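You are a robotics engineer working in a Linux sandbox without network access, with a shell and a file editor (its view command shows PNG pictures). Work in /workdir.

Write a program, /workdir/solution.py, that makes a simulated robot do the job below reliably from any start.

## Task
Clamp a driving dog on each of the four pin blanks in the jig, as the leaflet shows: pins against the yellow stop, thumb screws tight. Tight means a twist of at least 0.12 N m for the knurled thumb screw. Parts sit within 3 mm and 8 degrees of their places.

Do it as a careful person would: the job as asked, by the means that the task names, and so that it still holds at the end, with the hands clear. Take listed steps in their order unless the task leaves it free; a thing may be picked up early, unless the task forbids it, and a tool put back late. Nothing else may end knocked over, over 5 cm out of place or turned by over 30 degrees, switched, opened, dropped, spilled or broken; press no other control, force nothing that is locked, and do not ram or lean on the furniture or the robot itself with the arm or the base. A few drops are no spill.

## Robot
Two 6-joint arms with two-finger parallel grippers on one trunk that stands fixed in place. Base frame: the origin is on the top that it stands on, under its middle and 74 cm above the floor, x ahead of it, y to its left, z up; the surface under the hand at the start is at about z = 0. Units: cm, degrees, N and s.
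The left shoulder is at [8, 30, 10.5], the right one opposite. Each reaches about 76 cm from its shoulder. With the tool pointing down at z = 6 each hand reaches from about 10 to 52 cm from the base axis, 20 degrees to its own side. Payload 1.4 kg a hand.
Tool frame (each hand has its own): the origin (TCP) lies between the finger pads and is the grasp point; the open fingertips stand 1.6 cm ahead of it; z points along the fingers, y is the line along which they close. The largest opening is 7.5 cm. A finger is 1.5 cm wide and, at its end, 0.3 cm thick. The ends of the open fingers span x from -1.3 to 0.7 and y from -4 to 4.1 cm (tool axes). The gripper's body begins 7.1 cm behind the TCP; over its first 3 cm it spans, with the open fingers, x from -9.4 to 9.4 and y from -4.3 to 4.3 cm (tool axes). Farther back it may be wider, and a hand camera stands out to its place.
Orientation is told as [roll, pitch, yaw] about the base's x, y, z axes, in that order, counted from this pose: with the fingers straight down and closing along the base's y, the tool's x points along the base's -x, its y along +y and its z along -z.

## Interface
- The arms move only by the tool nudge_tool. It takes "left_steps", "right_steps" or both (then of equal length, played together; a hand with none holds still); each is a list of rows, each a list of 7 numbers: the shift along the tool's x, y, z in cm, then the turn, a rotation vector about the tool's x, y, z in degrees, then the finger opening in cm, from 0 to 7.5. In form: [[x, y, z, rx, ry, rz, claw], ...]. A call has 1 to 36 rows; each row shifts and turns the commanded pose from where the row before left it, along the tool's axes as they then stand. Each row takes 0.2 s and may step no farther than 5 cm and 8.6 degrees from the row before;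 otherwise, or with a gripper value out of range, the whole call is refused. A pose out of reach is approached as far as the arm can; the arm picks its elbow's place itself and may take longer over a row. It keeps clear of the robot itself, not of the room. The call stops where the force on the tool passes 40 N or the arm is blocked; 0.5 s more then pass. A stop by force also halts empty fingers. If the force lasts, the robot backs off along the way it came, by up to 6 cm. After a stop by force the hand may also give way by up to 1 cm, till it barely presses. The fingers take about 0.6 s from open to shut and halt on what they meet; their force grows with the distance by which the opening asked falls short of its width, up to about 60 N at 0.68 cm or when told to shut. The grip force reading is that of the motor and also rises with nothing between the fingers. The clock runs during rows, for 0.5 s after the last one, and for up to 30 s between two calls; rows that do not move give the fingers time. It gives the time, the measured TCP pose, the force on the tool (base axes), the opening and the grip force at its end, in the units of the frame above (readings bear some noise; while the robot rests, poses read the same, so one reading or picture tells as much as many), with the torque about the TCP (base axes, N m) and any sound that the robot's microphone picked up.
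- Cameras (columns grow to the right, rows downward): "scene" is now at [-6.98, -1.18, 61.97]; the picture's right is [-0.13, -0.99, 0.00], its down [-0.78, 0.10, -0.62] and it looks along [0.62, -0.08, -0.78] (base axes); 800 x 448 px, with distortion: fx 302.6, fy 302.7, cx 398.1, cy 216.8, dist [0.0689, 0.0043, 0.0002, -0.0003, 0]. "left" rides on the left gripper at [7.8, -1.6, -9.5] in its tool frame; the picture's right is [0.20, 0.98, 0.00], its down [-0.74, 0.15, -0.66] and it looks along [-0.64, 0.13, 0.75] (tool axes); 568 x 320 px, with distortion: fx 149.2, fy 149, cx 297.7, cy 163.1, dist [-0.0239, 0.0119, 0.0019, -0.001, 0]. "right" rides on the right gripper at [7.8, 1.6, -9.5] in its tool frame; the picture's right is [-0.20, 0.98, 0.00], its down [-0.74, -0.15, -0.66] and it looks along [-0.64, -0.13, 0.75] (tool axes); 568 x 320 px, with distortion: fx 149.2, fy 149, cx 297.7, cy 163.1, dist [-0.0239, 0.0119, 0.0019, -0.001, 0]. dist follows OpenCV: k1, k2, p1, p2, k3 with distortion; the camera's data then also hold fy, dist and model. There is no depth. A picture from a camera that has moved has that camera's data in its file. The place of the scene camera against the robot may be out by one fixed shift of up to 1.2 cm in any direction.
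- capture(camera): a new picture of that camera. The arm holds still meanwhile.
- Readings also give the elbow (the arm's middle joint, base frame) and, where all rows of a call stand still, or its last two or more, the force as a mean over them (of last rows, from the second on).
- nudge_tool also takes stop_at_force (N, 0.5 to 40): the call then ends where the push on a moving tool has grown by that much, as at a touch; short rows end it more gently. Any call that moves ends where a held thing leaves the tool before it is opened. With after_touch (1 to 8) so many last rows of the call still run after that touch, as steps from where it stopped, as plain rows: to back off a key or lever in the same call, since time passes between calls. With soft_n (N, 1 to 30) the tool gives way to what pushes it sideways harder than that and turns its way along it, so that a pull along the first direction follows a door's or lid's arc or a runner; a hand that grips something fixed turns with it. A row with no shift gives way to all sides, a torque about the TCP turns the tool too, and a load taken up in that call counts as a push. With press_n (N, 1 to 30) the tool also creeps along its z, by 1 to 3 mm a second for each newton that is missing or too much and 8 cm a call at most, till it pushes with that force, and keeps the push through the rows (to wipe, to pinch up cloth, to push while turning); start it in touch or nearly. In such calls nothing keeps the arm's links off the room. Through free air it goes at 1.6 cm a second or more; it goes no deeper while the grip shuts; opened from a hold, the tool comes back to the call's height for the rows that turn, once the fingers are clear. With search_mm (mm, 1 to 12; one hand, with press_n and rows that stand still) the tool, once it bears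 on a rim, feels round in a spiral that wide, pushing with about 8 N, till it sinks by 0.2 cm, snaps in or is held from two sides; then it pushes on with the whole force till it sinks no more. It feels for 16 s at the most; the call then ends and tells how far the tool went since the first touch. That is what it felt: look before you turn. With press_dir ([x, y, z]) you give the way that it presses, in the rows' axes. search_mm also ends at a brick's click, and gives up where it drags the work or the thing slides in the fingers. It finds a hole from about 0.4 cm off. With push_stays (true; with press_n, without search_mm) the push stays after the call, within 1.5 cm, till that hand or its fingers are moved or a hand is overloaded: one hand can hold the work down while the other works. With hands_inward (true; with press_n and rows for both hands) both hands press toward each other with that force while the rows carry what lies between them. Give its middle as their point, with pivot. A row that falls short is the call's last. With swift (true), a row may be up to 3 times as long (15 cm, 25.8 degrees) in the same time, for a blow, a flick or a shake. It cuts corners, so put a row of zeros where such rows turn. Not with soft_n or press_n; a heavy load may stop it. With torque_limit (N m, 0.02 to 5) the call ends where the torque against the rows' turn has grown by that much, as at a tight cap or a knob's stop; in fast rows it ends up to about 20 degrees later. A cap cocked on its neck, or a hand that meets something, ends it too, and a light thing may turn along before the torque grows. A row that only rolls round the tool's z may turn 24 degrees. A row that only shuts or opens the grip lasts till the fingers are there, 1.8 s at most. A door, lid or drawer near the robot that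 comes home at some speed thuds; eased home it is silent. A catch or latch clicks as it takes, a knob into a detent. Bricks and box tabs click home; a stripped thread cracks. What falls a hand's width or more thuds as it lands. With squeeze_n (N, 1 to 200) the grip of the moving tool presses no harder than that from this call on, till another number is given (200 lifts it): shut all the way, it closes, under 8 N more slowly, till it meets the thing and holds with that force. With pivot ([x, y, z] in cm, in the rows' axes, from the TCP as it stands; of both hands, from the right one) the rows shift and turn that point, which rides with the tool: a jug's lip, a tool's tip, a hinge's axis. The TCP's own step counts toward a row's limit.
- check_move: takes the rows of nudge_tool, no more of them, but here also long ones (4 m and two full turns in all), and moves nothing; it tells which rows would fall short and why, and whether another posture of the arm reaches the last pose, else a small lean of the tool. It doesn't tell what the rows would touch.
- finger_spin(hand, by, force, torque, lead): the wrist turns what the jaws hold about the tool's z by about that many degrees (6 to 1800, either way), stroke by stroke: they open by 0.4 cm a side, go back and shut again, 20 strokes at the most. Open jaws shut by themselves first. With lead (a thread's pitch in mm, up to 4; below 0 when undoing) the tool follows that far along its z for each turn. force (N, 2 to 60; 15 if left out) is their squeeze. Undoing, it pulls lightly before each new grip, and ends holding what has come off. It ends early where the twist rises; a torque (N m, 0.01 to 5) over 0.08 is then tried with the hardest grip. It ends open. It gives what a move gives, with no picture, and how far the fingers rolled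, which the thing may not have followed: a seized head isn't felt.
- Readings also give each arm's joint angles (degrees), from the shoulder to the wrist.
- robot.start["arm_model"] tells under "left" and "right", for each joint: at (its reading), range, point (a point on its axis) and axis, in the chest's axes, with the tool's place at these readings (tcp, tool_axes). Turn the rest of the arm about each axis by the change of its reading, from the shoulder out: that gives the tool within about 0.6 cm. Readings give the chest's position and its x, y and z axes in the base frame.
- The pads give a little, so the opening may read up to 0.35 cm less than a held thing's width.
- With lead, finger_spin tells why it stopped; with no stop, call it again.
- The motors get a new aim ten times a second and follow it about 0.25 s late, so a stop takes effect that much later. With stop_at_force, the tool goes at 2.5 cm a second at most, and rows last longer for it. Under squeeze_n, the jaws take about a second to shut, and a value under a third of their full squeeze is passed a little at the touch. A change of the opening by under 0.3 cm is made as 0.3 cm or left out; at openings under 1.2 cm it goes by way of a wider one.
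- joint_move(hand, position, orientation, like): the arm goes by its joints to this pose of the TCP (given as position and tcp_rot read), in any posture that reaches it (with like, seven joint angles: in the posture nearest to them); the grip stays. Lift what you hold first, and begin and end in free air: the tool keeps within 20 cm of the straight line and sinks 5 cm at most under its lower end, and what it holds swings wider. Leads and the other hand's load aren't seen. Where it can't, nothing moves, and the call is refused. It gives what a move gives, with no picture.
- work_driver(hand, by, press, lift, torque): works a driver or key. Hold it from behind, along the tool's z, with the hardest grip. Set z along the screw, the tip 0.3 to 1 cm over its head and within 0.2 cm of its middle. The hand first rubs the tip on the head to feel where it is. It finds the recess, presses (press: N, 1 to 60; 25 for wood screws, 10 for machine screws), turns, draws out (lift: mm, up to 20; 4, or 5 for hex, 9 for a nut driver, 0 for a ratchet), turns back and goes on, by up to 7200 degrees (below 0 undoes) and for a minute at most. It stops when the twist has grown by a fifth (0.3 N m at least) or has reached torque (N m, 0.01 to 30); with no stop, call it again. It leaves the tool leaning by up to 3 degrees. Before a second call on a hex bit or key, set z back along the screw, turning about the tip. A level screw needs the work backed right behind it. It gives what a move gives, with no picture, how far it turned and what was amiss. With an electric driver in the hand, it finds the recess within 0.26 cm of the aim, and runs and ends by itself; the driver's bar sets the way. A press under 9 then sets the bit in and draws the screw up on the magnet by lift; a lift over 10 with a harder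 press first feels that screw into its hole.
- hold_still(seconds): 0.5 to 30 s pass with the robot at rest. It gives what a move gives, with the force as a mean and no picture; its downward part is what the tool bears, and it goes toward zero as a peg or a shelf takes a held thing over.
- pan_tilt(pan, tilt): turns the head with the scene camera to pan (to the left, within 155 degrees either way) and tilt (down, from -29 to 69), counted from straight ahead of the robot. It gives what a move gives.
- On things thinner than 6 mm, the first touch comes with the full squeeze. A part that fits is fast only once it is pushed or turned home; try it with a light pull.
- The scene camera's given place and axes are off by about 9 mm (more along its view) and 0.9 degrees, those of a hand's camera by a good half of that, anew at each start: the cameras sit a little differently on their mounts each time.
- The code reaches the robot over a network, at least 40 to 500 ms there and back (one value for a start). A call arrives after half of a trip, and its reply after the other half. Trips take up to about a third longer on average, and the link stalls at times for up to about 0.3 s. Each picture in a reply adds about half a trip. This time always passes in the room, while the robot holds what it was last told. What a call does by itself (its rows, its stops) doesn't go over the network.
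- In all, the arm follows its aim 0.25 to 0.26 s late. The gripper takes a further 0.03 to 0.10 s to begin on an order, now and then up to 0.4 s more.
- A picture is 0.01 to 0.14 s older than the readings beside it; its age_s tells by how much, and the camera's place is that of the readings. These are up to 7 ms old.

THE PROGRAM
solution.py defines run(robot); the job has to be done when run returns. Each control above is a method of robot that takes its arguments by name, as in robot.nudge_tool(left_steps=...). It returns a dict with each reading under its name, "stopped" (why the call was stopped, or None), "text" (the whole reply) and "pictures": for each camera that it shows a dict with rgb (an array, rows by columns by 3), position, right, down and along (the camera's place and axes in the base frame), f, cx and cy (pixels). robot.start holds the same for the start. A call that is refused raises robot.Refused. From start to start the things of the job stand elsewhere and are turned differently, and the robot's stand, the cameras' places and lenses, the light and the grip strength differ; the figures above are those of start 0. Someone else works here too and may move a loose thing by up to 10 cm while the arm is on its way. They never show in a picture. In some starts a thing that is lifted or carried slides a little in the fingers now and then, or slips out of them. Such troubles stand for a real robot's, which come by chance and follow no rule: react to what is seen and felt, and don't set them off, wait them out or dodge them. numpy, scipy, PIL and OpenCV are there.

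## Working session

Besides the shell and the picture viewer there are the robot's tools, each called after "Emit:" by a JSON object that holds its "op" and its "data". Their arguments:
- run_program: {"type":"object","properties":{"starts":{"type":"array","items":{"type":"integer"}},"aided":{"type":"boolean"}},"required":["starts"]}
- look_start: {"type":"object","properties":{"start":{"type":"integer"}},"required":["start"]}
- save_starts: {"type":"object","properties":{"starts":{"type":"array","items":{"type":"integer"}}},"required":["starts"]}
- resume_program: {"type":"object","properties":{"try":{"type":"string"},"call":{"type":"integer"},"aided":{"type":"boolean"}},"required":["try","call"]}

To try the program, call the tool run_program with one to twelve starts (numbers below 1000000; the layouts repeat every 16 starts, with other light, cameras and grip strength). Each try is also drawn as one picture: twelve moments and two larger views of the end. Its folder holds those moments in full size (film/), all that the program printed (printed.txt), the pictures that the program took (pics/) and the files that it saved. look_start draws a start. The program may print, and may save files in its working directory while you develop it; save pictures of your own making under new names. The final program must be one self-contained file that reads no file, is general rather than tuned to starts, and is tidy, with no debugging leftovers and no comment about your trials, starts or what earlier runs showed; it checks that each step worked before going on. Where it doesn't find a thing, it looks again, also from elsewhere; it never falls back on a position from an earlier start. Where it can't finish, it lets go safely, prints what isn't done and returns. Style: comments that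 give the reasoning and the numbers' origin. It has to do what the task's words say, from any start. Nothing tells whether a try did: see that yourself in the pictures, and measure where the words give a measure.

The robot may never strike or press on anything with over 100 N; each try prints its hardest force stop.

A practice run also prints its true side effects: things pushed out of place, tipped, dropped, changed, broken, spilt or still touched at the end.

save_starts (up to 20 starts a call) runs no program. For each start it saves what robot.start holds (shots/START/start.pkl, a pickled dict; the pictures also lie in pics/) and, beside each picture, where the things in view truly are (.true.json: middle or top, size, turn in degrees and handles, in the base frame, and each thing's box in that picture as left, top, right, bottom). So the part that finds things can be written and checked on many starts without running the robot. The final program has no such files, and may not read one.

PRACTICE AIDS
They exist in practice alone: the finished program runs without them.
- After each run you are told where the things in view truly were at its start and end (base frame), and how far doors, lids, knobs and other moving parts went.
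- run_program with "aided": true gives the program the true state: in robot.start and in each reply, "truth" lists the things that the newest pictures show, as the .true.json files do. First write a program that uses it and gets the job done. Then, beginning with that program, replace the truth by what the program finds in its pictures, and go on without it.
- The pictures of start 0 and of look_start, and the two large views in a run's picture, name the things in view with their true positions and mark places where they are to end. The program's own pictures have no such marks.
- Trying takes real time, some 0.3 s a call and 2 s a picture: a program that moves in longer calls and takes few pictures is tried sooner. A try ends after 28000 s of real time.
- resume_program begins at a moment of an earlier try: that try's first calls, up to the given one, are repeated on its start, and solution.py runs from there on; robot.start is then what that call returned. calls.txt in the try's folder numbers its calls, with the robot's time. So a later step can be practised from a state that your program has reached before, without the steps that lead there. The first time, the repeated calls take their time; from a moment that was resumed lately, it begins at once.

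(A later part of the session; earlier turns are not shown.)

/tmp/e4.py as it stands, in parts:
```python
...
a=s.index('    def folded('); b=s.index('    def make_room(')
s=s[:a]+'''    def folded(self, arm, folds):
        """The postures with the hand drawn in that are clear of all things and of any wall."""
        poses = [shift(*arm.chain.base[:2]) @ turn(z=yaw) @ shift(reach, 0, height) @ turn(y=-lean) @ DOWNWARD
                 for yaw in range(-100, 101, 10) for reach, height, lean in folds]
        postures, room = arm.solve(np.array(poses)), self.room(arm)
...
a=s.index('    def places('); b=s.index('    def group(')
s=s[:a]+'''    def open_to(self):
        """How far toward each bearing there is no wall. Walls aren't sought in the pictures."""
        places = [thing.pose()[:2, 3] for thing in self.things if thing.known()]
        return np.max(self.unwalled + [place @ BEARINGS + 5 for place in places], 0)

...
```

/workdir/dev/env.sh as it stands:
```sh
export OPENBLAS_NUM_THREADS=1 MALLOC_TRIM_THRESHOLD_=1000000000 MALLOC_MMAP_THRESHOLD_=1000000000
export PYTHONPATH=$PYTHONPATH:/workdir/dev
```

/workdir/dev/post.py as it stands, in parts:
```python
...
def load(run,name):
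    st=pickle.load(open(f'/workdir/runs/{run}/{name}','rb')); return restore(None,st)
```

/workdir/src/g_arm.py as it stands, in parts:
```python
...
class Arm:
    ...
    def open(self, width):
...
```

Emit:
{"op": "run_program", "data": {"starts": [201,202,203,204,205,209,210,211,212,213,214,215]}}

```text
start 201: the program ran to its end; ended at 1763 s after 745 calls; force stops 0; side effects: none; picture: runs/031_start201/film.png
truly, at the start (base frame, cm): tailed driving dog middle [35.2, -38.6, 3.7], turned -102.0 degrees; plain pin blank middle [31.8, 28.4, 2.6], turned -118.0 degrees; tailed driving dog middle [33.9, -44.9, 3.7], turned -102.0 degrees; plain pin blank middle [29.8, 24.7, 2.6], turned -118.0 degrees; tailed driving dog middle [41.5, -40.0, 3.7], turned -102.0 degrees; plain pin blank middle [27.8, 21.0, 2.6], turned -118.0 degrees; tailed driving dog middle [40.2, -46.2, 3.7], turned -102.0 degrees; plain pin blank middle [25.8, 17.3, 2.6], turned -118.0 degrees; knurled thumb screw middle [22.3, -37.4, 1.8], turned -111.0 degrees; knurled thumb screw middle [20.4, -42.3, 1.8], turned -111.0 degrees; knurled thumb screw middle [27.1, -39.3, 1.8], turned -111.0 degrees; knurled thumb screw middle [25.3, -44.2, 1.8], turned -111.0 degrees; pin rest middle [28.8, 22.8, 1.4], turned -118.0 degrees; screw block middle [23.8, -40.8, 0.9], turned -111.0 degrees; dog block middle [37.7, -42.4, 1.4], turned -102.0 degrees; brown crate middle [67.0, 35.5, 5.2], turned -87.0 degrees
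truly, at the end (base frame, cm): tailed driving dog middle [35.4, -20.5, 4.3], turned 91.0 degrees; plain pin blank middle [30.0, -20.5, 5.6], turned -90.0 degrees; tailed driving dog middle [35.4, -6.5, 4.3], turned 91.0 degrees; plain pin blank middle [30.0, -6.5, 5.6], turned -90.0 degrees; tailed driving dog middle [35.4, -27.5, 4.3], turned 91.0 degrees; plain pin blank middle [30.0, -13.5, 5.6], turned -90.0 degrees; tailed driving dog middle [35.4, -13.5, 4.3], turned -89.0 degrees; plain pin blank middle [30.0, -27.5, 5.6], turned 90.0 degrees; knurled thumb screw middle [35.4, -27.5, 7.6], turned -88.0 degrees; knurled thumb screw middle [35.4, -20.5, 7.6], turned -49.0 degrees; knurled thumb screw middle [35.4, -13.5, 7.6], turned -58.0 degrees; knurled thumb screw middle [35.4, -6.5, 7.6], turned -39.0 degrees; screw block middle [23.7, -40.8, 0.9], turned -111.0 degrees; dog block middle [37.7, -42.4, 1.4], turned -102.0 degrees; pin rest middle [28.8, 22.8, 1.4], turned -118.0 degrees
Done: 4 of 4 dogs seated, 4 of 4 pins against the stop, 4 of 4 screws tight
calls 745 views 204 real 2009 cpu 238

start 202: the program ran to its end; ended at 1797 s after 769 calls; force stops 0; side effects: none; picture: runs/031_start202/film.png
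truly, at the start (base frame, cm): tailed driving dog middle [34.5, -43.9, 3.7], turned -98.0 degrees; plain pin blank middle [30.3, 29.4, 2.6], turned -82.0 degrees; tailed driving dog middle [33.6, -50.3, 3.7], turned -98.0 degrees; plain pin blank middle [30.9, 25.2, 2.6], turned -82.0 degrees; tailed driving dog middle [40.9, -44.9, 3.7], turned -98.0 degrees; plain pin blank middle [31.5, 21.0, 2.6], turned -82.0 degrees; tailed driving dog middle [39.9, -51.2, 3.7], turned -98.0 degrees; plain pin blank middle [32.1, 16.9, 2.6], turned -82.0 degrees; knurled thumb screw middle [18.4, -42.2, 1.8], turned -65.0 degrees; knurled thumb screw middle [20.6, -46.9, 1.8], turned -65.0 degrees; knurled thumb screw middle [23.1, -39.9, 1.8], turned -65.0 degrees; knurled thumb screw middle [25.3, -44.6, 1.8], turned -65.0 degrees; pin rest middle [31.2, 23.1, 1.4], turned -82.0 degrees; screw block middle [21.8, -43.4, 0.9], turned -65.0 degrees; dog block middle [37.2, -47.6, 1.4], turned -98.0 degrees; brown crate middle [67.0, 35.5, 5.2], turned -87.0 degrees
truly, at the end (base frame, cm): tailed driving dog middle [35.4, -20.5, 4.3], turned 91.0 degrees; plain pin blank middle [30.0, -13.5, 5.6], turned -90.0 degrees; tailed driving dog middle [35.4, -6.5, 4.3], turned 91.0 degrees; plain pin blank middle [30.0, -20.5, 5.6], turned -90.0 degrees; tailed driving dog middle [35.4, -27.5, 4.3], turned -89.0 degrees; plain pin blank middle [30.0, -6.5, 5.6], turned -90.0 degrees; tailed driving dog middle [35.4, -13.5, 4.3], turned 91.0 degrees; plain pin blank middle [30.0, -27.5, 5.6], turned -90.0 degrees; knurled thumb screw middle [35.4, -13.5, 7.6], turned 20.0 degrees; knurled thumb screw middle [35.4, -27.5, 7.6], turned -20.0 degrees; knurled thumb screw middle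 [35.4, -20.5, 7.6], turned -9.0 degrees; knurled thumb screw middle [35.4, -6.5, 7.6], turned 9.0 degrees; screw block middle [22.0, -43.4, 0.9], turned -64.0 degrees; dog block middle [37.2, -47.6, 1.4], turned -98.0 degrees; pin rest middle [31.2, 23.1, 1.4], turned -82.0 degrees
Trouble with a screw: right arm: out of reach
Done: 4 of 4 dogs seated, 4 of 4 pins against the stop, 4 of 4 screws tight
calls 769 views 207 real 2050 cpu 250

start 203: the program ran to its end; ended at 1665 s after 752 calls; force stops 0; side effects: none; picture: runs/031_start203/film.png
truly, at the start (base frame, cm): tailed driving dog middle [35.2, -39.7, 3.7], turned -107.0 degrees; plain pin blank middle [24.7, 33.4, 2.6], turned -67.0 degrees; tailed driving dog middle [33.3, -45.8, 3.7], turned -107.0 degrees; plain pin blank middle [26.4, 29.5, 2.6], turned -67.0 degrees; tailed driving dog middle [41.3, -41.6, 3.7], turned -107.0 degrees; plain pin blank middle [28.1, 25.6, 2.6], turned -67.0 degrees; tailed driving dog middle [39.4, -47.7, 3.7], turned -107.0 degrees; plain pin blank middle [29.7, 21.8, 2.6], turned -67.0 degrees; knurled thumb screw middle [14.2, -40.8, 1.8], turned -79.0 degrees; knurled thumb screw middle [15.2, -45.9, 1.8], turned -79.0 degrees; knurled thumb screw middle [19.3, -39.8, 1.8], turned -79.0 degrees; knurled thumb screw middle [20.3, -44.9, 1.8], turned -79.0 degrees; screw block middle [17.3, -42.9, 0.9], turned -79.0 degrees; pin rest middle [27.2, 27.6, 1.4], turned -67.0 degrees; dog block middle [37.3, -43.7, 1.4], turned -107.0 degrees; brown crate middle [67.0, 35.5, 5.2], turned -87.0 degrees
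truly, at the end (base frame, cm): tailed driving dog middle [35.4, -27.5, 4.3], turned 90.0 degrees; plain pin blank middle [30.0, -13.5, 5.6], turned -90.0 degrees; tailed driving dog middle [35.4, -6.5, 4.3], turned 88.0 degrees; plain pin blank middle [30.0, -6.5, 5.6], turned -90.0 degrees; tailed driving dog middle [35.4, -13.5, 4.3], turned -89.0 degrees; plain pin blank middle [30.0, -20.5, 5.6], turned -90.0 degrees; tailed driving dog middle [35.4, -20.5, 4.3], turned 89.0 degrees; plain pin blank middle [30.0, -27.5, 5.6], turned -90.0 degrees; knurled thumb screw middle [35.4, -20.5, 7.6], turned 19.0 degrees; knurled thumb screw middle [35.4, -27.5, 7.6], turned -10.0 degrees; knurled thumb screw middle [35.4, -13.5, 7.6], turned -3.0 degrees; knurled thumb screw middle [35.4, -6.5, 7.6], turned -2.0 degrees; screw block middle [17.3, -42.9, 0.9], turned -79.0 degrees; dog block middle [37.3, -43.7, 1.4], turned -107.0 degrees; pin rest middle [27.3, 27.4, 1.4], turned -67.0 degrees; leaflet middle [59.0, -23.0, 13.3], turned -86.0 degrees
Done: 4 of 4 dogs seated, 4 of 4 pins against the stop, 4 of 4 screws tight
calls 752 views 206 real 1964 cpu 240

start 204: the program ran to its end; ended at 1788 s after 657 calls; force stops 0; side effects: none; picture: runs/031_start204/film.png
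truly, at the start (base frame, cm): tailed driving dog middle [24.8, -59.3, 3.7], turned -102.0 degrees; plain pin blank middle [21.7, -0.7, 2.6], turned -102.0 degrees; tailed driving dog middle [23.5, -65.5, 3.7], turned -102.0 degrees; plain pin blank middle [20.8, -4.8, 2.6], turned -102.0 degrees; tailed driving dog middle [31.1, -60.6, 3.7], turned -102.0 degrees; plain pin blank middle [19.9, -8.9, 2.6], turned -102.0 degrees; tailed driving dog middle [29.8, -66.9, 3.7], turned -102.0 degrees; plain pin blank middle [19.0, -13.0, 2.6], turned -102.0 degrees; knurled thumb screw middle [7.5, -56.6, 1.8], turned -89.0 degrees; knurled thumb screw middle [7.5, -61.8, 1.8], turned -89.0 degrees; knurled thumb screw middle [12.7, -56.6, 1.8], turned -89.0 degrees; knurled thumb screw middle [12.7, -61.8, 1.8], turned -89.0 degrees; screw block middle [10.1, -59.2, 0.9], turned -89.0 degrees; dog block middle [27.3, -63.1, 1.4], turned -102.0 degrees; brown crate middle [57.0, 15.5, 5.2], turned -87.0 degrees; pin rest middle [20.4, -6.9, 1.4], turned -102.0 degrees
truly, at the end (base frame, cm): tailed driving dog middle [25.4, -26.5, 4.3], turned 90.0 degrees; plain pin blank middle [20.0, -33.5, 5.6], turned 90.0 degrees; tailed driving dog middle [25.4, -40.5, 4.3], turned -90.0 degrees; plain pin blank middle [20.0, -26.5, 5.6], turned 90.0 degrees; tailed driving dog middle [25.4, -33.5, 4.3], turned -89.0 degrees; plain pin blank middle [20.0, -47.5, 5.6], turned -90.0 degrees; tailed driving dog middle [25.4, -47.5, 4.3], turned -92.0 degrees; plain pin blank middle [20.0, -40.5, 5.6], turned -90.0 degrees; knurled thumb screw middle [25.4, -33.5, 8.2], turned -11.0 degrees; knurled thumb screw middle [25.4, -47.5, 7.6], turned -43.0 degrees; knurled thumb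 screw middle [12.7, -56.6, 1.8], turned -89.0 degrees; knurled thumb screw middle [25.4, -40.5, 7.6], turned -42.0 degrees; pin rest middle [20.4, -6.9, 1.4], turned -102.0 degrees; screw block middle [10.1, -59.2, 0.9], turned -89.0 degrees; dog block middle [27.3, -63.1, 1.4], turned -102.0 degrees
Trouble with a screw: the screw is not seen where it should be
Trouble with a screw: the screw that was lost is not found
Trouble with a screw: the screw that was lost is not found
Trouble with a screw: the screw that was lost is not found
Trouble with a screw: the screw that was lost is not found
Trouble with a screw: the screw that was lost is not found
Trouble with a screw: the screw that was lost is not found
Trouble with a screw: the screw that was lost is not found
Trouble with a screw: the screw that was lost is not found
Trouble with a screw: the screw that was lost is not found
NOT done; only 4 of 4 dogs seated, 4 of 4 pins against the stop, 2 of 4 screws tight
calls 657 views 200 real 2373 cpu 600

start 205: the program ran to its end; ended at 1520 s after 540 calls; force stops 0; side effects: none; picture: runs/031_start205/film.png
truly, at the start (base frame, cm): tailed driving dog middle [34.0, -37.9, 3.7], turned -95.0 degrees; plain pin blank middle [33.8, 25.9, 2.6], turned -100.0 degrees; tailed driving dog middle [33.5, -44.3, 3.7], turned -95.0 degrees; plain pin blank middle [33.1, 21.8, 2.6], turned -100.0 degrees; tailed driving dog middle [40.4, -38.5, 3.7], turned -95.0 degrees; plain pin blank middle [32.3, 17.7, 2.6], turned -100.0 degrees; tailed driving dog middle [39.8, -44.9, 3.7], turned -95.0 degrees; plain pin blank middle [31.5, 13.5, 2.6], turned -100.0 degrees; knurled thumb screw middle [19.8, -41.2, 1.8], turned -116.0 degrees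; knurled thumb screw middle [17.5, -45.8, 1.8], turned -116.0 degrees; knurled thumb screw middle [24.4, -43.5, 1.8], turned -116.0 degrees; knurled thumb screw middle [22.1, -48.2, 1.8], turned -116.0 degrees; screw block middle [21.0, -44.7, 0.9], turned -116.0 degrees; pin rest middle [32.7, 19.7, 1.4], turned -100.0 degrees; dog block middle [36.9, -41.4, 1.4], turned -95.0 degrees; brown crate middle [67.0, 35.5, 5.2], turned -87.0 degrees
truly, at the end (base frame, cm): tailed driving dog middle [35.4, -27.5, 4.3], turned 90.0 degrees; plain pin blank middle [30.0, -6.5, 5.6], turned -90.0 degrees; tailed driving dog middle [35.4, -6.5, 4.3], turned 90.0 degrees; plain pin blank middle [30.0, -13.5, 5.6], turned -90.0 degrees; tailed driving dog middle [35.4, -20.5, 4.3], turned 90.0 degrees; plain pin blank middle [30.0, -27.5, 5.6], turned -90.0 degrees; tailed driving dog middle [35.4, -13.5, 4.3], turned -90.0 degrees; plain pin blank middle [30.0, -20.5, 5.6], turned 90.0 degrees; knurled thumb screw middle [17.4, -45.9, 1.8], turned -116.0 degrees; knurled thumb screw middle [24.4, -43.5, 1.8], turned -116.0 degrees; knurled thumb screw middle [22.1, -48.2, 1.8], turned -116.0 degrees; screw block middle [20.9, -44.7, 0.9], turned -116.0 degrees; dog block middle [36.9, -41.4, 1.4], turned -95.0 degrees; pin rest middle [32.7, 19.7, 1.4], turned -100.0 degrees
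Trouble with a screw: the screw is not seen where it should be
Trouble with a screw: the screw is not seen where it should be
Trouble with a screw: the screw is not seen where it should be
Trouble with a screw: the screw is not seen where it should be
Trouble with a screw: the screw is not seen where it should be
Trouble with a screw: the screw is not seen where it should be
Trouble with a screw: the screw is not seen where it should be
Trouble with a screw: the screw is not seen where it should be
Trouble with a screw: the screw is not seen where it should be
Trouble with a screw: the screw is not seen where it should be
NOT done; only 4 of 4 dogs seated, 4 of 4 pins against the stop, 0 of 4 screws tight
calls 540 views 181 real 2156 cpu 584

start 209: the program ran to its end; ended at 2613 s after 1086 calls; force stops 0; side effects: none; picture: runs/031_start209/film.png
truly, at the start (base frame, cm): tailed driving dog middle [34.8, -43.9, 3.7], turned -92.0 degrees; plain pin blank middle [27.8, 26.2, 2.6], turned -83.0 degrees; tailed driving dog middle [34.5, -50.3, 3.7], turned -92.0 degrees; plain pin blank middle [28.3, 22.0, 2.6], turned -83.0 degrees; tailed driving dog middle [41.2, -44.2, 3.7], turned -92.0 degrees; plain pin blank middle [28.8, 17.9, 2.6], turned -83.0 degrees; tailed driving dog middle [40.9, -50.6, 3.7], turned -92.0 degrees; plain pin blank middle [29.3, 13.7, 2.6], turned -83.0 degrees; knurled thumb screw middle [23.0, -39.0, 1.8], turned -92.0 degrees; knurled thumb screw middle [22.8, -44.2, 1.8], turned -92.0 degrees; knurled thumb screw middle [28.2, -39.2, 1.8], turned -92.0 degrees; knurled thumb screw middle [28.0, -44.4, 1.8], turned -92.0 degrees; pin rest middle [28.6, 19.9, 1.4], turned -83.0 degrees; screw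 block middle [25.5, -41.7, 0.9], turned -92.0 degrees; dog block middle [37.8, -47.3, 1.4], turned -92.0 degrees; brown crate middle [67.0, 35.5, 5.2], turned -87.0 degrees
truly, at the end (base frame, cm): tailed driving dog middle [35.4, -27.5, 4.3], turned 90.0 degrees; plain pin blank middle [30.0, -13.5, 5.6], turned -90.0 degrees; tailed driving dog middle [35.4, -13.5, 4.3], turned 90.0 degrees; plain pin blank middle [30.0, -6.5, 5.6], turned -90.0 degrees; tailed driving dog middle [35.4, -20.5, 4.3], turned 92.0 degrees; plain pin blank middle [30.0, -20.5, 5.6], turned -90.0 degrees; tailed driving dog middle [35.4, -6.5, 4.3], turned 91.0 degrees; plain pin blank middle [30.0, -27.5, 5.6], turned -90.0 degrees; knurled thumb screw middle [35.4, -6.5, 7.6], turned 94.0 degrees; knurled thumb screw middle [35.4, -20.5, 7.6], turned -39.0 degrees; knurled thumb screw middle [35.4, -27.5, 7.6], turned -8.0 degrees; knurled thumb screw middle [35.4, -13.5, 7.6], turned -30.0 degrees; pin rest middle [28.5, 20.0, 1.4], turned -83.0 degrees; screw block middle [25.6, -41.7, 0.9], turned -92.0 degrees; leaflet middle [54.8, -8.1, 13.3], turned -83.0 degrees
Trouble with a screw: the screw is not seen where it should be
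Trouble with a screw: the screw is not seen where it should be
Trouble with a screw: there is no room to put the screw down
Trouble with a screw: there is no room to put the screw down
Trouble with a screw: the screw is not seen where it should be
Done: 4 of 4 dogs seated, 4 of 4 pins against the stop, 4 of 4 screws tight
calls 1086 views 286 real 2869 cpu 615

start 210: the program ran to its end; ended at 2290 s after 1056 calls; force stops 0; side effects: none; picture: runs/031_start210/film.png
truly, at the start (base frame, cm): tailed driving dog middle [16.3, -5.4, 3.7], turned -170.0 degrees; plain pin blank middle [79.9, 6.8, 2.6], turned -149.0 degrees; tailed driving dog middle [10.0, -6.5, 3.7], turned -170.0 degrees; plain pin blank middle [76.3, 4.6, 2.6], turned -149.0 degrees; tailed driving dog middle [17.3, -11.7, 3.7], turned -170.0 degrees; plain pin blank middle [72.7, 2.4, 2.6], turned -149.0 degrees; tailed driving dog middle [11.0, -12.8, 3.7], turned -170.0 degrees; plain pin blank middle [69.2, 0.2, 2.6], turned -149.0 degrees; knurled thumb screw middle [31.7, 19.3, 1.8], turned -163.0 degrees; knurled thumb screw middle [26.7, 17.7, 1.8], turned -163.0 degrees; knurled thumb screw middle [33.2, 14.3, 1.8], turned -163.0 degrees; knurled thumb screw middle [28.3, 12.8, 1.8], turned -163.0 degrees; screw block middle [30.0, 16.0, 0.9], turned -163.0 degrees; dog block middle [13.6, -9.1, 1.4], turned -170.0 degrees; pin rest middle [74.5, 3.5, 1.4], turned -149.0 degrees
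truly, at the end (base frame, cm): tailed driving dog middle [46.5, -5.4, 4.3], turned -180.0 degrees; plain pin blank middle [53.5, 0.0, 5.6], turned -180.0 degrees; tailed driving dog middle [32.5, -5.4, 4.3], turned -178.0 degrees; plain pin blank middle [46.5, 0.0, 5.6], turned -180.0 degrees; tailed driving dog middle [53.5, -5.4, 4.3], turned 178.0 degrees; plain pin blank middle [39.5, 0.0, 5.6], turned 0.0 degrees; tailed driving dog middle [39.5, -5.4, 4.3], turned -179.0 degrees; plain pin blank middle [32.5, 0.0, 5.6], turned 0.0 degrees; knurled thumb screw middle [32.5, -5.4, 7.6], turned 170.0 degrees; knurled thumb screw middle [53.5, -5.4, 7.6], turned 159.0 degrees; knurled thumb screw middle [39.5, -5.4, 7.6], turned -179.0 degrees; knurled thumb screw middle [46.5, -5.4, 7.6], turned 171.0 degrees; screw block middle [29.9, 16.1, 0.9], turned -162.0 degrees; dog block middle [13.6, -9.1, 1.4], turned -170.0 degrees
Trouble with a pin: the fingers do not get round the pin
Done: 4 of 4 dogs seated, 4 of 4 pins against the stop, 4 of 4 screws tight
calls 1056 views 250 real 2267 cpu 261

start 211: the program ran to its end; ended at 176 s after 41 calls; force stops 0; side effects: none; picture: runs/031_start211/film.png
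truly, at the start (base frame, cm): tailed driving dog middle [23.4, -60.8, 3.7], turned -73.0 degrees; plain pin blank middle [22.0, -0.7, 2.6], turned -97.0 degrees; tailed driving dog middle [25.3, -66.9, 3.7], turned -73.0 degrees; plain pin blank middle [21.4, -4.8, 2.6], turned -97.0 degrees; tailed driving dog middle [29.5, -58.9, 3.7], turned -73.0 degrees; plain pin blank middle [20.9, -9.0, 2.6], turned -97.0 degrees; tailed driving dog middle [31.4, -65.0, 3.7], turned -73.0 degrees; plain pin blank middle [20.4, -13.2, 2.6], turned -97.0 degrees; knurled thumb screw middle [2.2, -53.4, 1.8], turned -99.0 degrees; knurled thumb screw middle [1.4, -58.5, 1.8], turned -99.0 degrees; knurled thumb screw middle [7.3, -54.2, 1.8], turned -99.0 degrees; knurled thumb screw middle [6.5, -59.3, 1.8], turned -99.0 degrees; leaflet middle [49.2, -47.6, 13.3], turned -92.0 degrees; brown crate middle [57.0, 15.5, 5.2], turned -87.0 degrees; pin rest middle [21.2, -6.9, 1.4], turned -97.0 degrees; dog block middle [27.4, -62.9, 1.4], turned -73.0 degrees
truly, at the end (base frame, cm): tailed driving dog middle [23.5, -31.6, 2.1], turned -89.0 degrees; plain pin blank middle [22.0, -0.7, 2.6], turned -97.0 degrees; tailed driving dog middle [25.3, -66.9, 3.7], turned -73.0 degrees; plain pin blank middle [21.4, -4.8, 2.6], turned -97.0 degrees; tailed driving dog middle [29.5, -58.9, 3.7], turned -73.0 degrees; plain pin blank middle [20.9, -9.0, 2.6], turned -97.0 degrees; tailed driving dog middle [31.4, -65.0, 3.7], turned -73.0 degrees; plain pin blank middle [20.4, -13.2, 2.6], turned -97.0 degrees; knurled thumb screw middle [2.2, -53.4, 1.8], turned -99.0 degrees; knurled thumb screw middle [1.4, -58.5, 1.8], turned -99.0 degrees; knurled thumb screw middle [7.3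, -54.2, 1.8], turned -99.0 degrees; knurled thumb screw middle [6.5, -59.3, 1.8], turned -99.0 degrees; brown crate middle [57.0, 15.5, 5.2], turned -87.0 degrees; screw block middle [4.4, -56.4, 0.9], turned -99.0 degrees; dog block middle [27.4, -62.9, 1.4], turned -73.0 degrees; leaflet middle [49.2, -47.6, 13.3], turned -92.0 degrees
Trouble with a dog: right arm: stopped in row 3 (right hand): the held thing left the tool; the commanded pose is now the measured one
Trouble with a dog: the dog lies where no hand gets at it
Trouble with a dog: the dog lies where no hand gets at it
Trouble with a dog: the dog lies where no hand gets at it
Trouble with a dog: the dog lies where no hand gets at it
Trouble with a dog: the dog lies where no hand gets at it
Trouble with a dog: the dog lies where no hand gets at it
Trouble with a dog: the dog lies where no hand gets at it
Trouble with a dog: the dog lies where no hand gets at it
Trouble with a dog: the dog lies where no hand gets at it
NOT done; only 0 of 4 dogs seated, 0 of 4 pins against the stop, 0 of 4 screws tight
calls 41 views 17 real 1000 cpu 236

start 212: the program ran to its end; ended at 1912 s after 733 calls; force stops 0; side effects: none; picture: runs/031_start212/film.png
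truly, at the start (base frame, cm): tailed driving dog middle [33.3, -41.8, 3.7], turned -67.0 degrees; plain pin blank middle [31.5, 31.6, 2.6], turned -73.0 degrees; tailed driving dog middle [35.8, -47.7, 3.7], turned -67.0 degrees; plain pin blank middle [32.8, 27.6, 2.6], turned -73.0 degrees; tailed driving dog middle [39.2, -39.4, 3.7], turned -67.0 degrees; plain pin blank middle [34.0, 23.6, 2.6], turned -73.0 degrees; tailed driving dog middle [41.7, -45.3, 3.7], turned -67.0 degrees; plain pin blank middle [35.2, 19.6, 2.6], turned -73.0 degrees; knurled thumb screw middle [19.1, -38.8, 1.8], turned -80.0 degrees; knurled thumb screw middle [20.0, -43.9, 1.8], turned -80.0 degrees; knurled thumb screw middle [24.2, -37.9, 1.8], turned -80.0 degrees; knurled thumb screw middle [25.1, -43.0, 1.8], turned -80.0 degrees; pin rest middle [33.4, 25.6, 1.4], turned -73.0 degrees; screw block middle [22.1, -40.9, 0.9], turned -80.0 degrees; dog block middle [37.5, -43.5, 1.4], turned -67.0 degrees; brown crate middle [67.0, 35.5, 5.2], turned -87.0 degrees
truly, at the end (base frame, cm): tailed driving dog middle [35.4, -27.5, 4.3], turned -91.0 degrees; plain pin blank middle [30.0, -6.5, 5.6], turned -90.0 degrees; tailed driving dog middle [35.4, -6.5, 4.3], turned 91.0 degrees; plain pin blank middle [30.0, -20.5, 5.6], turned -90.0 degrees; tailed driving dog middle [35.4, -13.5, 4.3], turned 91.0 degrees; plain pin blank middle [30.0, -13.5, 5.6], turned -90.0 degrees; tailed driving dog middle [35.4, -20.5, 4.3], turned 88.0 degrees; plain pin blank middle [30.0, -27.5, 5.6], turned -90.0 degrees; knurled thumb screw middle [35.4, -20.5, 7.6], turned -14.0 degrees; knurled thumb screw middle [35.4, -13.5, 7.6], turned -9.0 degrees; knurled thumb screw middle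 [35.4, -27.5, 7.6], turned -49.0 degrees; knurled thumb screw middle [35.4, -6.5, 7.6], turned -11.0 degrees; screw block middle [22.2, -40.9, 0.9], turned -79.0 degrees; dog block middle [37.5, -43.5, 1.4], turned -67.0 degrees; pin rest middle [33.4, 25.5, 1.4], turned -73.0 degrees; leaflet middle [56.3, -13.4, 13.3], turned -91.0 degrees
Done: 4 of 4 dogs seated, 4 of 4 pins against the stop, 4 of 4 screws tight
calls 733 views 203 real 1982 cpu 219

start 213: the program ran to its end; ended at 1735 s after 737 calls; force stops 0; side effects: none; picture: runs/031_start213/film.png
truly, at the start (base frame, cm): tailed driving dog middle [33.0, -37.4, 3.7], turned -95.0 degrees; plain pin blank middle [33.8, 30.2, 2.6], turned -82.0 degrees; tailed driving dog middle [32.5, -43.8, 3.7], turned -95.0 degrees; plain pin blank middle [34.4, 26.0, 2.6], turned -82.0 degrees; tailed driving dog middle [39.4, -38.0, 3.7], turned -95.0 degrees; plain pin blank middle [34.9, 21.8, 2.6], turned -82.0 degrees; tailed driving dog middle [38.9, -44.3, 3.7], turned -95.0 degrees; plain pin blank middle [35.5, 17.7, 2.6], turned -82.0 degrees; knurled thumb screw middle [18.5, -41.2, 1.8], turned -73.0 degrees; knurled thumb screw middle [20.0, -46.2, 1.8], turned -73.0 degrees; knurled thumb screw middle [23.5, -39.8, 1.8], turned -73.0 degrees; knurled thumb screw middle [25.0, -44.7, 1.8], turned -73.0 degrees; pin rest middle [34.7, 23.9, 1.4], turned -82.0 degrees; screw block middle [21.8, -43.0, 0.9], turned -73.0 degrees; dog block middle [36.0, -40.9, 1.4], turned -95.0 degrees; brown crate middle [67.0, 35.5, 5.2], turned -87.0 degrees
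truly, at the end (base frame, cm): tailed driving dog middle [35.4, -27.5, 4.3], turned 91.0 degrees; plain pin blank middle [30.0, -13.5, 5.6], turned -90.0 degrees; tailed driving dog middle [35.4, -6.5, 4.3], turned 90.0 degrees; plain pin blank middle [30.0, -20.5, 5.6], turned -90.0 degrees; tailed driving dog middle [35.4, -20.5, 4.3], turned 91.0 degrees; plain pin blank middle [30.0, -6.5, 5.6], turned -90.0 degrees; tailed driving dog middle [35.4, -13.5, 4.3], turned -90.0 degrees; plain pin blank middle [30.0, -27.5, 5.6], turned -90.0 degrees; knurled thumb screw middle [35.4, -13.5, 7.6], turned -30.0 degrees; knurled thumb screw middle [35.4, -27.5, 7.6], turned -20.0 degrees; knurled thumb screw middle [35.4, -20.5, 7.6], turned -30.0 degrees; knurled thumb screw middle [35.4, -6.5, 7.6], turned 0.0 degrees; screw block middle [21.8, -43.0, 0.9], turned -73.0 degrees; dog block middle [36.0, -40.9, 1.4], turned -95.0 degrees; pin rest middle [34.7, 23.8, 1.4], turned -82.0 degrees
Done: 4 of 4 dogs seated, 4 of 4 pins against the stop, 4 of 4 screws tight
calls 737 views 206 real 2028 cpu 249

start 214: the program ran to its end; ended at 1858 s after 716 calls; force stops 0; side effects: none; picture: runs/031_start214/film.png
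truly, at the start (base frame, cm): tailed driving dog middle [35.5, -58.8, 3.7], turned -89.0 degrees; plain pin blank middle [36.9, -3.7, 2.6], turned -115.0 degrees; tailed driving dog middle [35.6, -65.2, 3.7], turned -89.0 degrees; plain pin blank middle [35.1, -7.5, 2.6], turned -115.0 degrees; tailed driving dog middle [41.9, -58.7, 3.7], turned -89.0 degrees; plain pin blank middle [33.3, -11.3, 2.6], turned -115.0 degrees; tailed driving dog middle [42.0, -65.1, 3.7], turned -89.0 degrees; plain pin blank middle [31.6, -15.1, 2.6], turned -115.0 degrees; knurled thumb screw middle [22.6, -59.5, 1.8], turned -77.0 degrees; knurled thumb screw middle [23.7, -64.6, 1.8], turned -77.0 degrees; knurled thumb screw middle [27.6, -58.4, 1.8], turned -77.0 degrees; knurled thumb screw middle [28.8, -63.4, 1.8], turned -77.0 degrees; leaflet middle [57.2, -32.0, 13.3], turned -87.0 degrees; pin rest middle [34.2, -9.4, 1.4], turned -115.0 degrees; brown crate middle [67.0, 15.5, 5.2], turned -87.0 degrees; dog block middle [38.8, -62.0, 1.4], turned -89.0 degrees
truly, at the end (base frame, cm): tailed driving dog middle [35.4, -26.5, 4.3], turned 88.0 degrees; plain pin blank middle [30.0, -40.5, 5.6], turned -90.0 degrees; tailed driving dog middle [35.4, -40.5, 4.3], turned -91.0 degrees; plain pin blank middle [30.0, -26.5, 5.6], turned -90.0 degrees; tailed driving dog middle [35.4, -33.5, 4.3], turned -89.0 degrees; plain pin blank middle [30.0, -33.5, 5.6], turned -90.0 degrees; tailed driving dog middle [35.4, -47.5, 4.3], turned -91.0 degrees; plain pin blank middle [30.0, -47.5, 5.6], turned -90.0 degrees; knurled thumb screw middle [35.4, -40.5, 7.6], turned 119.0 degrees; knurled thumb screw middle [35.4, -26.5, 7.6], turned -151.0 degrees; knurled thumb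 screw middle [35.4, -33.5, 7.6], turned -39.0 degrees; knurled thumb screw middle [35.4, -47.5, 7.6], turned -52.0 degrees; pin rest middle [34.2, -9.5, 1.4], turned -115.0 degrees; brown crate middle [67.0, 15.5, 5.2], turned -87.0 degrees; leaflet middle [57.2, -32.0, 13.3], turned -87.0 degrees
Trouble with a screw: the screw is not seen where it should be
Done: 4 of 4 dogs seated, 4 of 4 pins against the stop, 4 of 4 screws tight
calls 716 views 210 real 2090 cpu 275

start 215: the program ran to its end; ended at 1693 s after 726 calls; force stops 0; side effects: none; picture: runs/031_start215/film.png
truly, at the start (base frame, cm): tailed driving dog middle [33.4, -40.0, 3.7], turned -75.0 degrees; plain pin blank middle [35.0, 27.9, 2.6], turned -123.0 degrees; tailed driving dog middle [35.0, -46.2, 3.7], turned -75.0 degrees; plain pin blank middle [32.7, 24.4, 2.6], turned -123.0 degrees; tailed driving dog middle [39.6, -38.4, 3.7], turned -75.0 degrees; plain pin blank middle [30.5, 20.8, 2.6], turned -123.0 degrees; tailed driving dog middle [41.2, -44.6, 3.7], turned -75.0 degrees; plain pin blank middle [28.2, 17.3, 2.6], turned -123.0 degrees; knurled thumb screw middle [15.6, -40.5, 1.8], turned -73.0 degrees; knurled thumb screw middle [17.0, -45.4, 1.8], turned -73.0 degrees; knurled thumb screw middle [20.5, -39.0, 1.8], turned -73.0 degrees; knurled thumb screw middle [22.0, -44.0, 1.8], turned -73.0 degrees; pin rest middle [31.6, 22.6, 1.4], turned -123.0 degrees; screw block middle [18.8, -42.2, 0.9], turned -73.0 degrees; dog block middle [37.3, -42.3, 1.4], turned -75.0 degrees; brown crate middle [67.0, 35.5, 5.2], turned -87.0 degrees
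truly, at the end (base frame, cm): tailed driving dog middle [35.4, -20.5, 4.3], turned -89.0 degrees; plain pin blank middle [30.0, -13.5, 5.6], turned -90.0 degrees; tailed driving dog middle [35.4, -13.5, 4.3], turned 92.0 degrees; plain pin blank middle [30.0, -6.5, 5.6], turned -90.0 degrees; tailed driving dog middle [35.4, -27.5, 4.3], turned -89.0 degrees; plain pin blank middle [30.0, -20.5, 5.6], turned -90.0 degrees; tailed driving dog middle [35.4, -6.5, 4.3], turned 90.0 degrees; plain pin blank middle [30.0, -27.5, 5.6], turned 90.0 degrees; knurled thumb screw middle [35.4, -13.5, 7.6], turned 32.0 degrees; knurled thumb screw middle [35.4, -20.5, 7.6], turned 1.0 degrees; knurled thumb screw middle [35.4, -27.5, 7.6], turned -19.0 degrees; knurled thumb screw middle [35.4, -6.5, 7.6], turned 0.0 degrees; screw block middle [18.8, -42.2, 0.9], turned -73.0 degrees; dog block middle [37.3, -42.3, 1.4], turned -75.0 degrees; pin rest middle [31.6, 22.6, 1.4], turned -123.0 degrees; leaflet middle [56.6, -25.1, 13.3], turned -92.0 degrees
Done: 4 of 4 dogs seated, 4 of 4 pins against the stop, 4 of 4 screws tight
calls 726 views 200 real 1997 cpu 246
```

```bash
cd /workdir; . dev/env.sh; f(){ grep -v "^SAVED\|fingers q=\(1\|0.[789]\)\|n=0 \|move \|resync" | sed 's/\[ */[/g; s/  */ /g; s/in jig/@/' | cut -c1-130; }; for r in 204 205 214; do echo "== $r"; at=$(grep -n '^RECOVER' runs/031_start$r/log.txt | head -1 | cut -d: -f1); head -n $((at+16)) runs/031_start$r/log.txt | f | grep -v " jig q\| dog q" | tail -n 24; done
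```

```text
== 204
-- view 159 right call 527 [24.25 -33.7 13.09]
 screw q=0.62 n=27 s=0.2 moved [-0. -0.01 -0. 0.49 0. 0. ] @ [0.17 3.48 12.22] [0.74 -0.63 57.29]
-- view 160 right call 529 [24.17 -33.62 13.12]
 screw q=0.63 n=25 s=0.1 moved [-0. -0. -0.01 0.2 0.01 -0. ] @ [0. 3.63 12.18] [0.66 -0.32 57.3 ]
-- view 161 right call 531 [24.13 -33.73 11.45]
 screw q=0.64 n=18 s=0.0 moved [-0. -0. -0. 0.05 -0.01 0. ] @ [0. 3.48 10.5 ] [-1.81 0.56 57.27]
 trim left 0.016
-- view 162 right call 533 [24.29 -33.76 9.96]
 screw q=0.62 n=19 s=0.0 moved [-0. 0. -0. -0.06 0. 0. ] @ [0.12 3.5 9.01] [2.64 -0.14 57.24]
 ENTER depth 0.84
-- view 163 right call 537 [23.95 -33.68 14.47]
 screw q=0.60 n=32 s=0.3 moved [-0.01 -0.01 -0.03 0. -0.02 -0. ] @ [-0.01 3.49 9.04] [-0.02 -0. 57.3 ]
TURN right 25 z [-0.03 0.08 -1. ]
-- view 164 right call 540 [24.52 -34.35 14.53]
 screw NOT SEEN q=0.18 n=32 s=0.0
-- view 165 right call 542 [24.73 -34.38 14.63]
 screw NOT SEEN q=0.20 n=32 s=0.1
-- view 166 right call 544 [24.52 -34.18 12.57]
 screw NOT SEEN q=0.26 n=35 s=0.0
RECOVER the screw is not seen where it should be ['fit_next', 'fit_next', 'tighten', 'reach']
-- view 167 left call 549 [25.7 -24.94 14.9 ]
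 screw q=0.69 n=24 s=0.0 moved [0. 0. 0.01 0.02 0.01 0. ] @ [-0.01 3.49 9.04] [-0.02 -0.03 57.3 ]
HUNT screw [24.5 -33.99 9.05]
-- view 168 left call 552 [23.5 -28.33 10.62]
== 205
-- view 112 right call 364 [35.89 -28.72 12. ]
 screw q=0.39 n=18 s=0.0 moved [-0. -0.01 -0.01 0.07 -0. 0. ] @ [0.01 -10.48 10.69] [-0.9 0.39 57.29]
 trim left 0.031
-- view 113 right call 368 [35.99 -28.69 12.01]
 screw q=0.37 n=21 s=0.4 moved [-0.02 -0.1 -0.09 2.58 -0.46 0. ] @ [0.23 -10.43 10.63] [1.4 0.84 57.28]
 trim left 0.028
-- view 114 right call 370 [35.99 -28.72 12.02]
 screw q=0.36 n=24 s=0.1 moved [-0.01 -0.05 -0.07 -1.35 0.25 -0. ] @ [0.3 -10.47 10.56] [0. 0.8 57.29]
 trim left 0.013
-- view 115 right call 372 [35.88 -28.73 12.03]
 screw q=0.41 n=20 s=0.0 moved [-0. 0. 0. 0.37 -0.07 -0. ] @ [0.18 -10.48 10.58] [0.64 0.89 57.29]
 trim left 0.014
-- view 116 right call 374 [35.97 -28.72 10.8 ]
 screw q=0.42 n=19 s=0.1 moved [-0. -0.01 -0. 0.32 -0.06 -0. ] @ [0.18 -10.46 9.37] [3.7 1.29 57.17]
 ENTER depth 0.48
-- view 117 right call 378 [36.14 -28.54 15.37]
 screw NOT SEEN q=0.09 n=30 s=0.0
RECOVER the screw is not seen where it should be ['fit_next', 'fit_next', 'place']
-- view 118 right call 381 [34.21 -30.36 19.82]
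 screw NOT SEEN q=0.08 n=27 s=0.0
-- view 119 right call 383 [33.68 -27.82 19.89]
 screw NOT SEEN q=0.20 n=27 s=0.1
-- view 120 right call 385 [31.77 -25.58 18.77]
 screw NOT SEEN q=0.16 n=24 s=0.1
== 214
 screw q=0.75 n=21 s=0.1 moved [0. -0. -0.01 -0.02 0.03 -0. ] @ [0.03 -3.49 10.43] [-0.38 0.33 57.3 ]
 trim left 0.024
-- view 103 right call 299 [33.8 -40.78 11.48]
 screw q=0.63 n=21 s=0.1 moved [0. -0. -0.01 -0.02 0.06 -0. ] @ [0.09 -3.52 10.42] [-0.57 0.37 57.3 ]
 trim left 0.027
-- view 104 right call 301 [33.87 -40.82 10.1 ]
 screw q=0.86 n=18 s=0.1 moved [0. -0. -0.01 0.01 0.02 -0. ] @ [0.12 -3.58 9.06] [1.72 -0.6 57.27]
 ENTER depth 0.77
-- view 105 right call 305 [34.01 -40.93 14.68]
 screw q=0.69 n=30 s=0.6 moved [0.02 -0.01 -0.04 0.01 -0.01 0. ] @ [0.02 -3.51 9.03] [-0.01 -0.01 57.3 ]
TURN right 25 z [-0.01 0.09 -1. ]
-- view 106 right call 308 [33.53 -41.35 14.61]
 screw q=0.38 n=30 s=0.1 moved [-0. 0.01 0.01 -0.01 -0.01 0. ] @ [0.02 -3.5 9.03] [-0.02 -0.01 57.3 ]
-- view 107 right call 310 [33.84 -41.51 14.58]
 screw NOT SEEN q=0.29 n=30 s=0.1
-- view 108 right call 312 [33.81 -41.27 12.68]
 screw NOT SEEN q=0.22 n=32 s=0.0
RECOVER the screw is not seen where it should be ['fit_next', 'fit_next', 'tighten', 'reach']
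-- view 109 right call 316 [31.3 -40.72 19.92]
 screw q=0.74 n=26 s=0.0 moved [-0. 0. -0.01 0. 0.02 -0. ] @ [0.01 -3.5 9.02] [-0. -0.01 57.3 ]
-- view 110 right call 318 [32.59 -38.74 19.92]
 screw q=0.62 n=26 s=0.1 moved [0. -0. 0. 0. -0. 0.] @ [0.01 -3.5 9.02] [-0.01 -0.02 57.3 ]
TURN right 25 z [0. 0.09 -1. ]
-- view 111 right call 321 [33.51 -41.35 14.57]
```

```bash
cd /workdir; . dev/env.sh; python - <<'E'
import cv2,numpy as np
def crop(run,v,x=235,y=140,w=70,h=80):
    im=cv2.imread(f'/workdir/runs/031_start{run}/v{v:03d}.jpg'); return cv2.resize(im[y*3:(y+h)*3,x*3:(x+w)*3],(w*4,h*4),interpolation=cv2.INTER_CUBIC)
cv2.imwrite('/tmp/a.jpg',np.vstack([np.hstack([crop(204,v) for v in (162,163,164,165,166)]),np.hstack([crop(205,v) for v in (110,111,112,114,116)]),np.hstack([crop(214,v) for v in (104,105,106,107,108)])]),[1,88])
E
```

```text
(no output)
```

View /tmp/a.jpg

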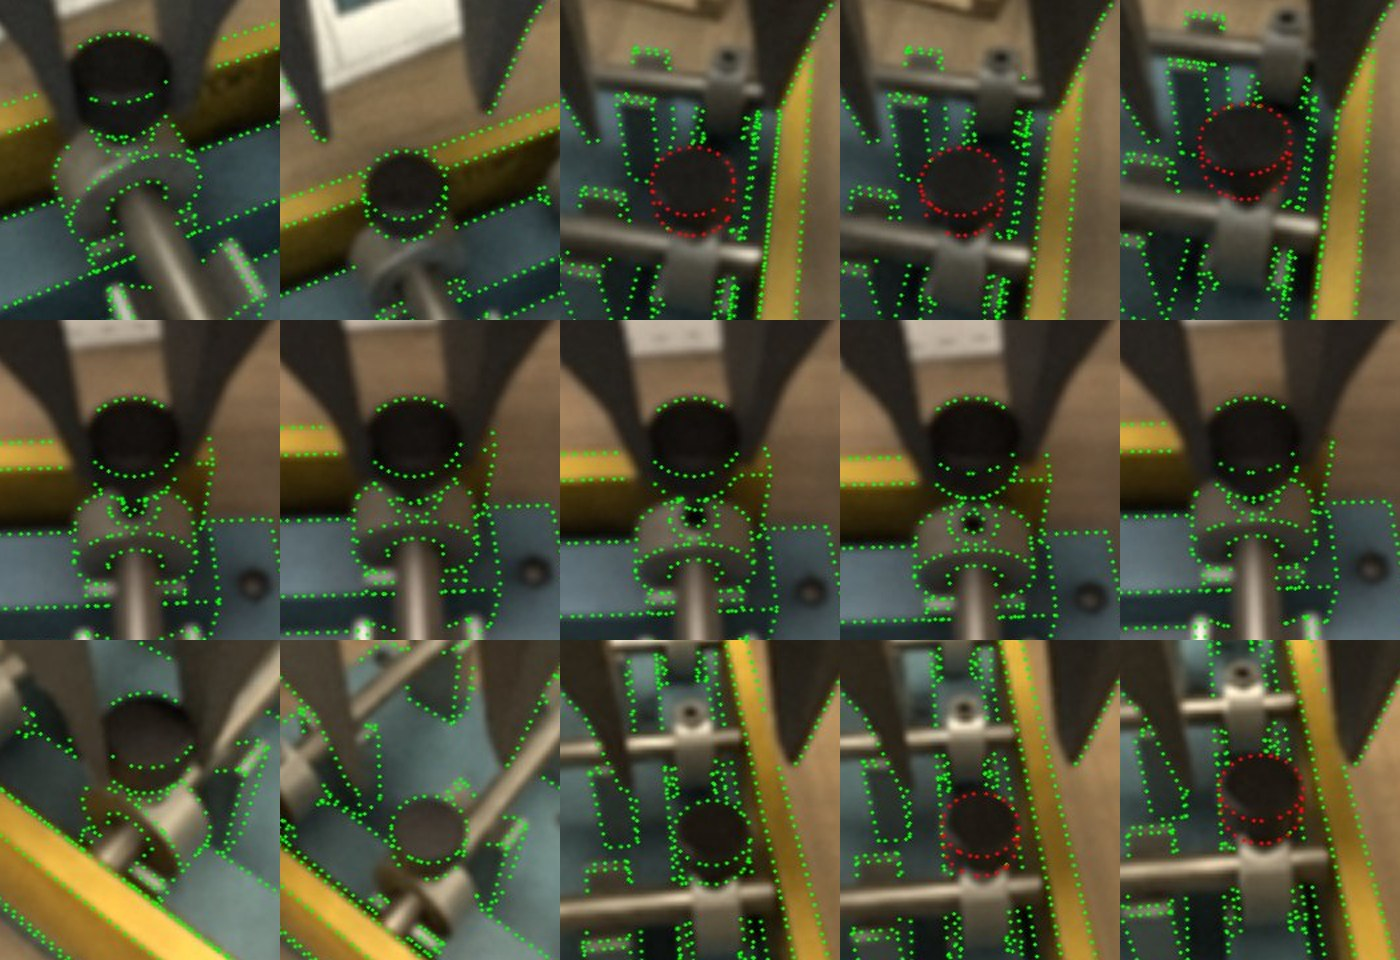

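```bash
cd /workdir; . dev/env.sh; f(){ grep -v "^SAVED\|fingers q=\(1\|0.[789]\)\|n=0 \|move \|resync" | sed 's/\[ */[/g; s/  */ /g; s/in jig/@/' | cut -c1-130; }; at=$(grep -n '^PLAN screw' runs/031_start205/log.txt | head -1 | cut -d: -f1); tail -n +$at runs/031_start205/log.txt | f | grep -v " jig q\| dog q\|block q" | head -32; python - <<'E'
import cv2,numpy as np,pickle,glob
fs=sorted(glob.glob('/workdir/runs/031_start205/held/1*.pkl'))[:10]
ims=[]
for f in fs:
    st,side,home,pic,loc=pickle.load(open(f,'rb')); im=pic['rgb'][::-1,::-1,::-1].astype(float)
    im=np.clip(255*(im/np.percentile(im,70)*.55)**.6,0,255).astype(np.uint8)
    c=cv2.resize(im[150:205,245:292],None,fx=6,fy=6,interpolation=cv2.INTER_CUBIC); cv2.putText(c,f[-7:-4],(5,20),0,.7,(0,255,255),2); ims.append(c)
cv2.imwrite('/tmp/a.jpg',np.vstack([np.hstack(ims[:5]),np.hstack(ims[5:10])]),[1,88])
E
```

```text
PLAN screw 3 -> -10.5 right w=2.18 hold [0.04 0.23 0.98] z [0.1 -0.08 -0.99]
-- view 104 right call 342 [19.01 -41.37 8.12]
 screw q=0.60 n=30 s=0.4 moved [-0.01 -0.03 0. -0.1 -0.18 -0.02] z 2.7
-- view 105 right call 344 [19.07 -41.42 8.14]
 screw q=0.63 n=30 s=0.1 moved [-0. -0.01 -0. -0.17 -0.08 -0. ] z 2.69
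-- view 106 right call 346 [19.23 -41.71 6.21]
 screw q=0.56 n=33 s=0.0 moved [-0. -0. -0. -0.06 -0. -0. ] z 2.68
 TEXT right hand out of reach, approached as far as the arm can: row 5 (row 5: the arm would meet the robot's body; short by 0.4 c
 trim left 0.048
 grip 2.06
-- view 107 right call 354 [35.63 -28.59 15.07]
 screw q=0.35 n=21 s=0.1 moved [-0. -0.01 0.01 -0.12 0.01 0. ] @ [-0.18 -10.38 14.02] [0.82 0.02 57.29]
-- view 108 right call 356 [35.76 -28.73 13.12]
 screw q=0.40 n=22 s=0.5 moved [-0. -0.02 0.04 -5.27 0.94 0. ] @ [-0.03 -10.5 12.11] [-4.41 -0.42 57.13]
-- view 109 right call 358 [35.78 -28.71 11.36]
 screw q=0.45 n=16 s=0.3 moved [0. 0.02 -0.28 -0.03 0.01 0. ] @ [-0.07 -10.5 10.09] [-0.5 0.38 57.3 ]
 trim left 0.009
-- view 110 right call 360 [35.9 -28.71 11.37]
 screw q=0.38 n=20 s=0.0 moved [-0. -0. -0.01 -0.23 0.04 -0. ] @ [0.02 -10.47 10.08] [-0.93 0.33 57.29]
 trim left 0.015
-- view 111 right call 362 [36.03 -28.7 10.79]
 screw q=0.41 n=19 s=0.0 moved [-0. -0.01 -0.01 -0.24 0.04 -0. ] @ [0.06 -10.44 9.53] [0.6 0.57 57.29]
 ENTER depth 0.31
-- view 112 right call 364 [35.89 -28.72 12. ]
 screw q=0.39 n=18 s=0.0 moved [-0. -0.01 -0.01 0.07 -0. 0. ] @ [0.01 -10.48 10.69] [-0.9 0.39 57.29]
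 trim left 0.031
-- view 113 right call 368 [35.99 -28.69 12.01]
 screw q=0.37 n=21 s=0.4 moved [-0.02 -0.1 -0.09 2.58 -0.46 0. ] @ [0.23 -10.43 10.63] [1.4 0.84 57.28]
 trim left 0.028
-- view 114 right call 370 [35.99 -28.72 12.02]
 screw q=0.36 n=24 s=0.1 moved [-0.01 -0.05 -0.07 -1.35 0.25 -0. ] @ [0.3 -10.47 10.56] [0. 0.8 57.29]
 trim left 0.013
```

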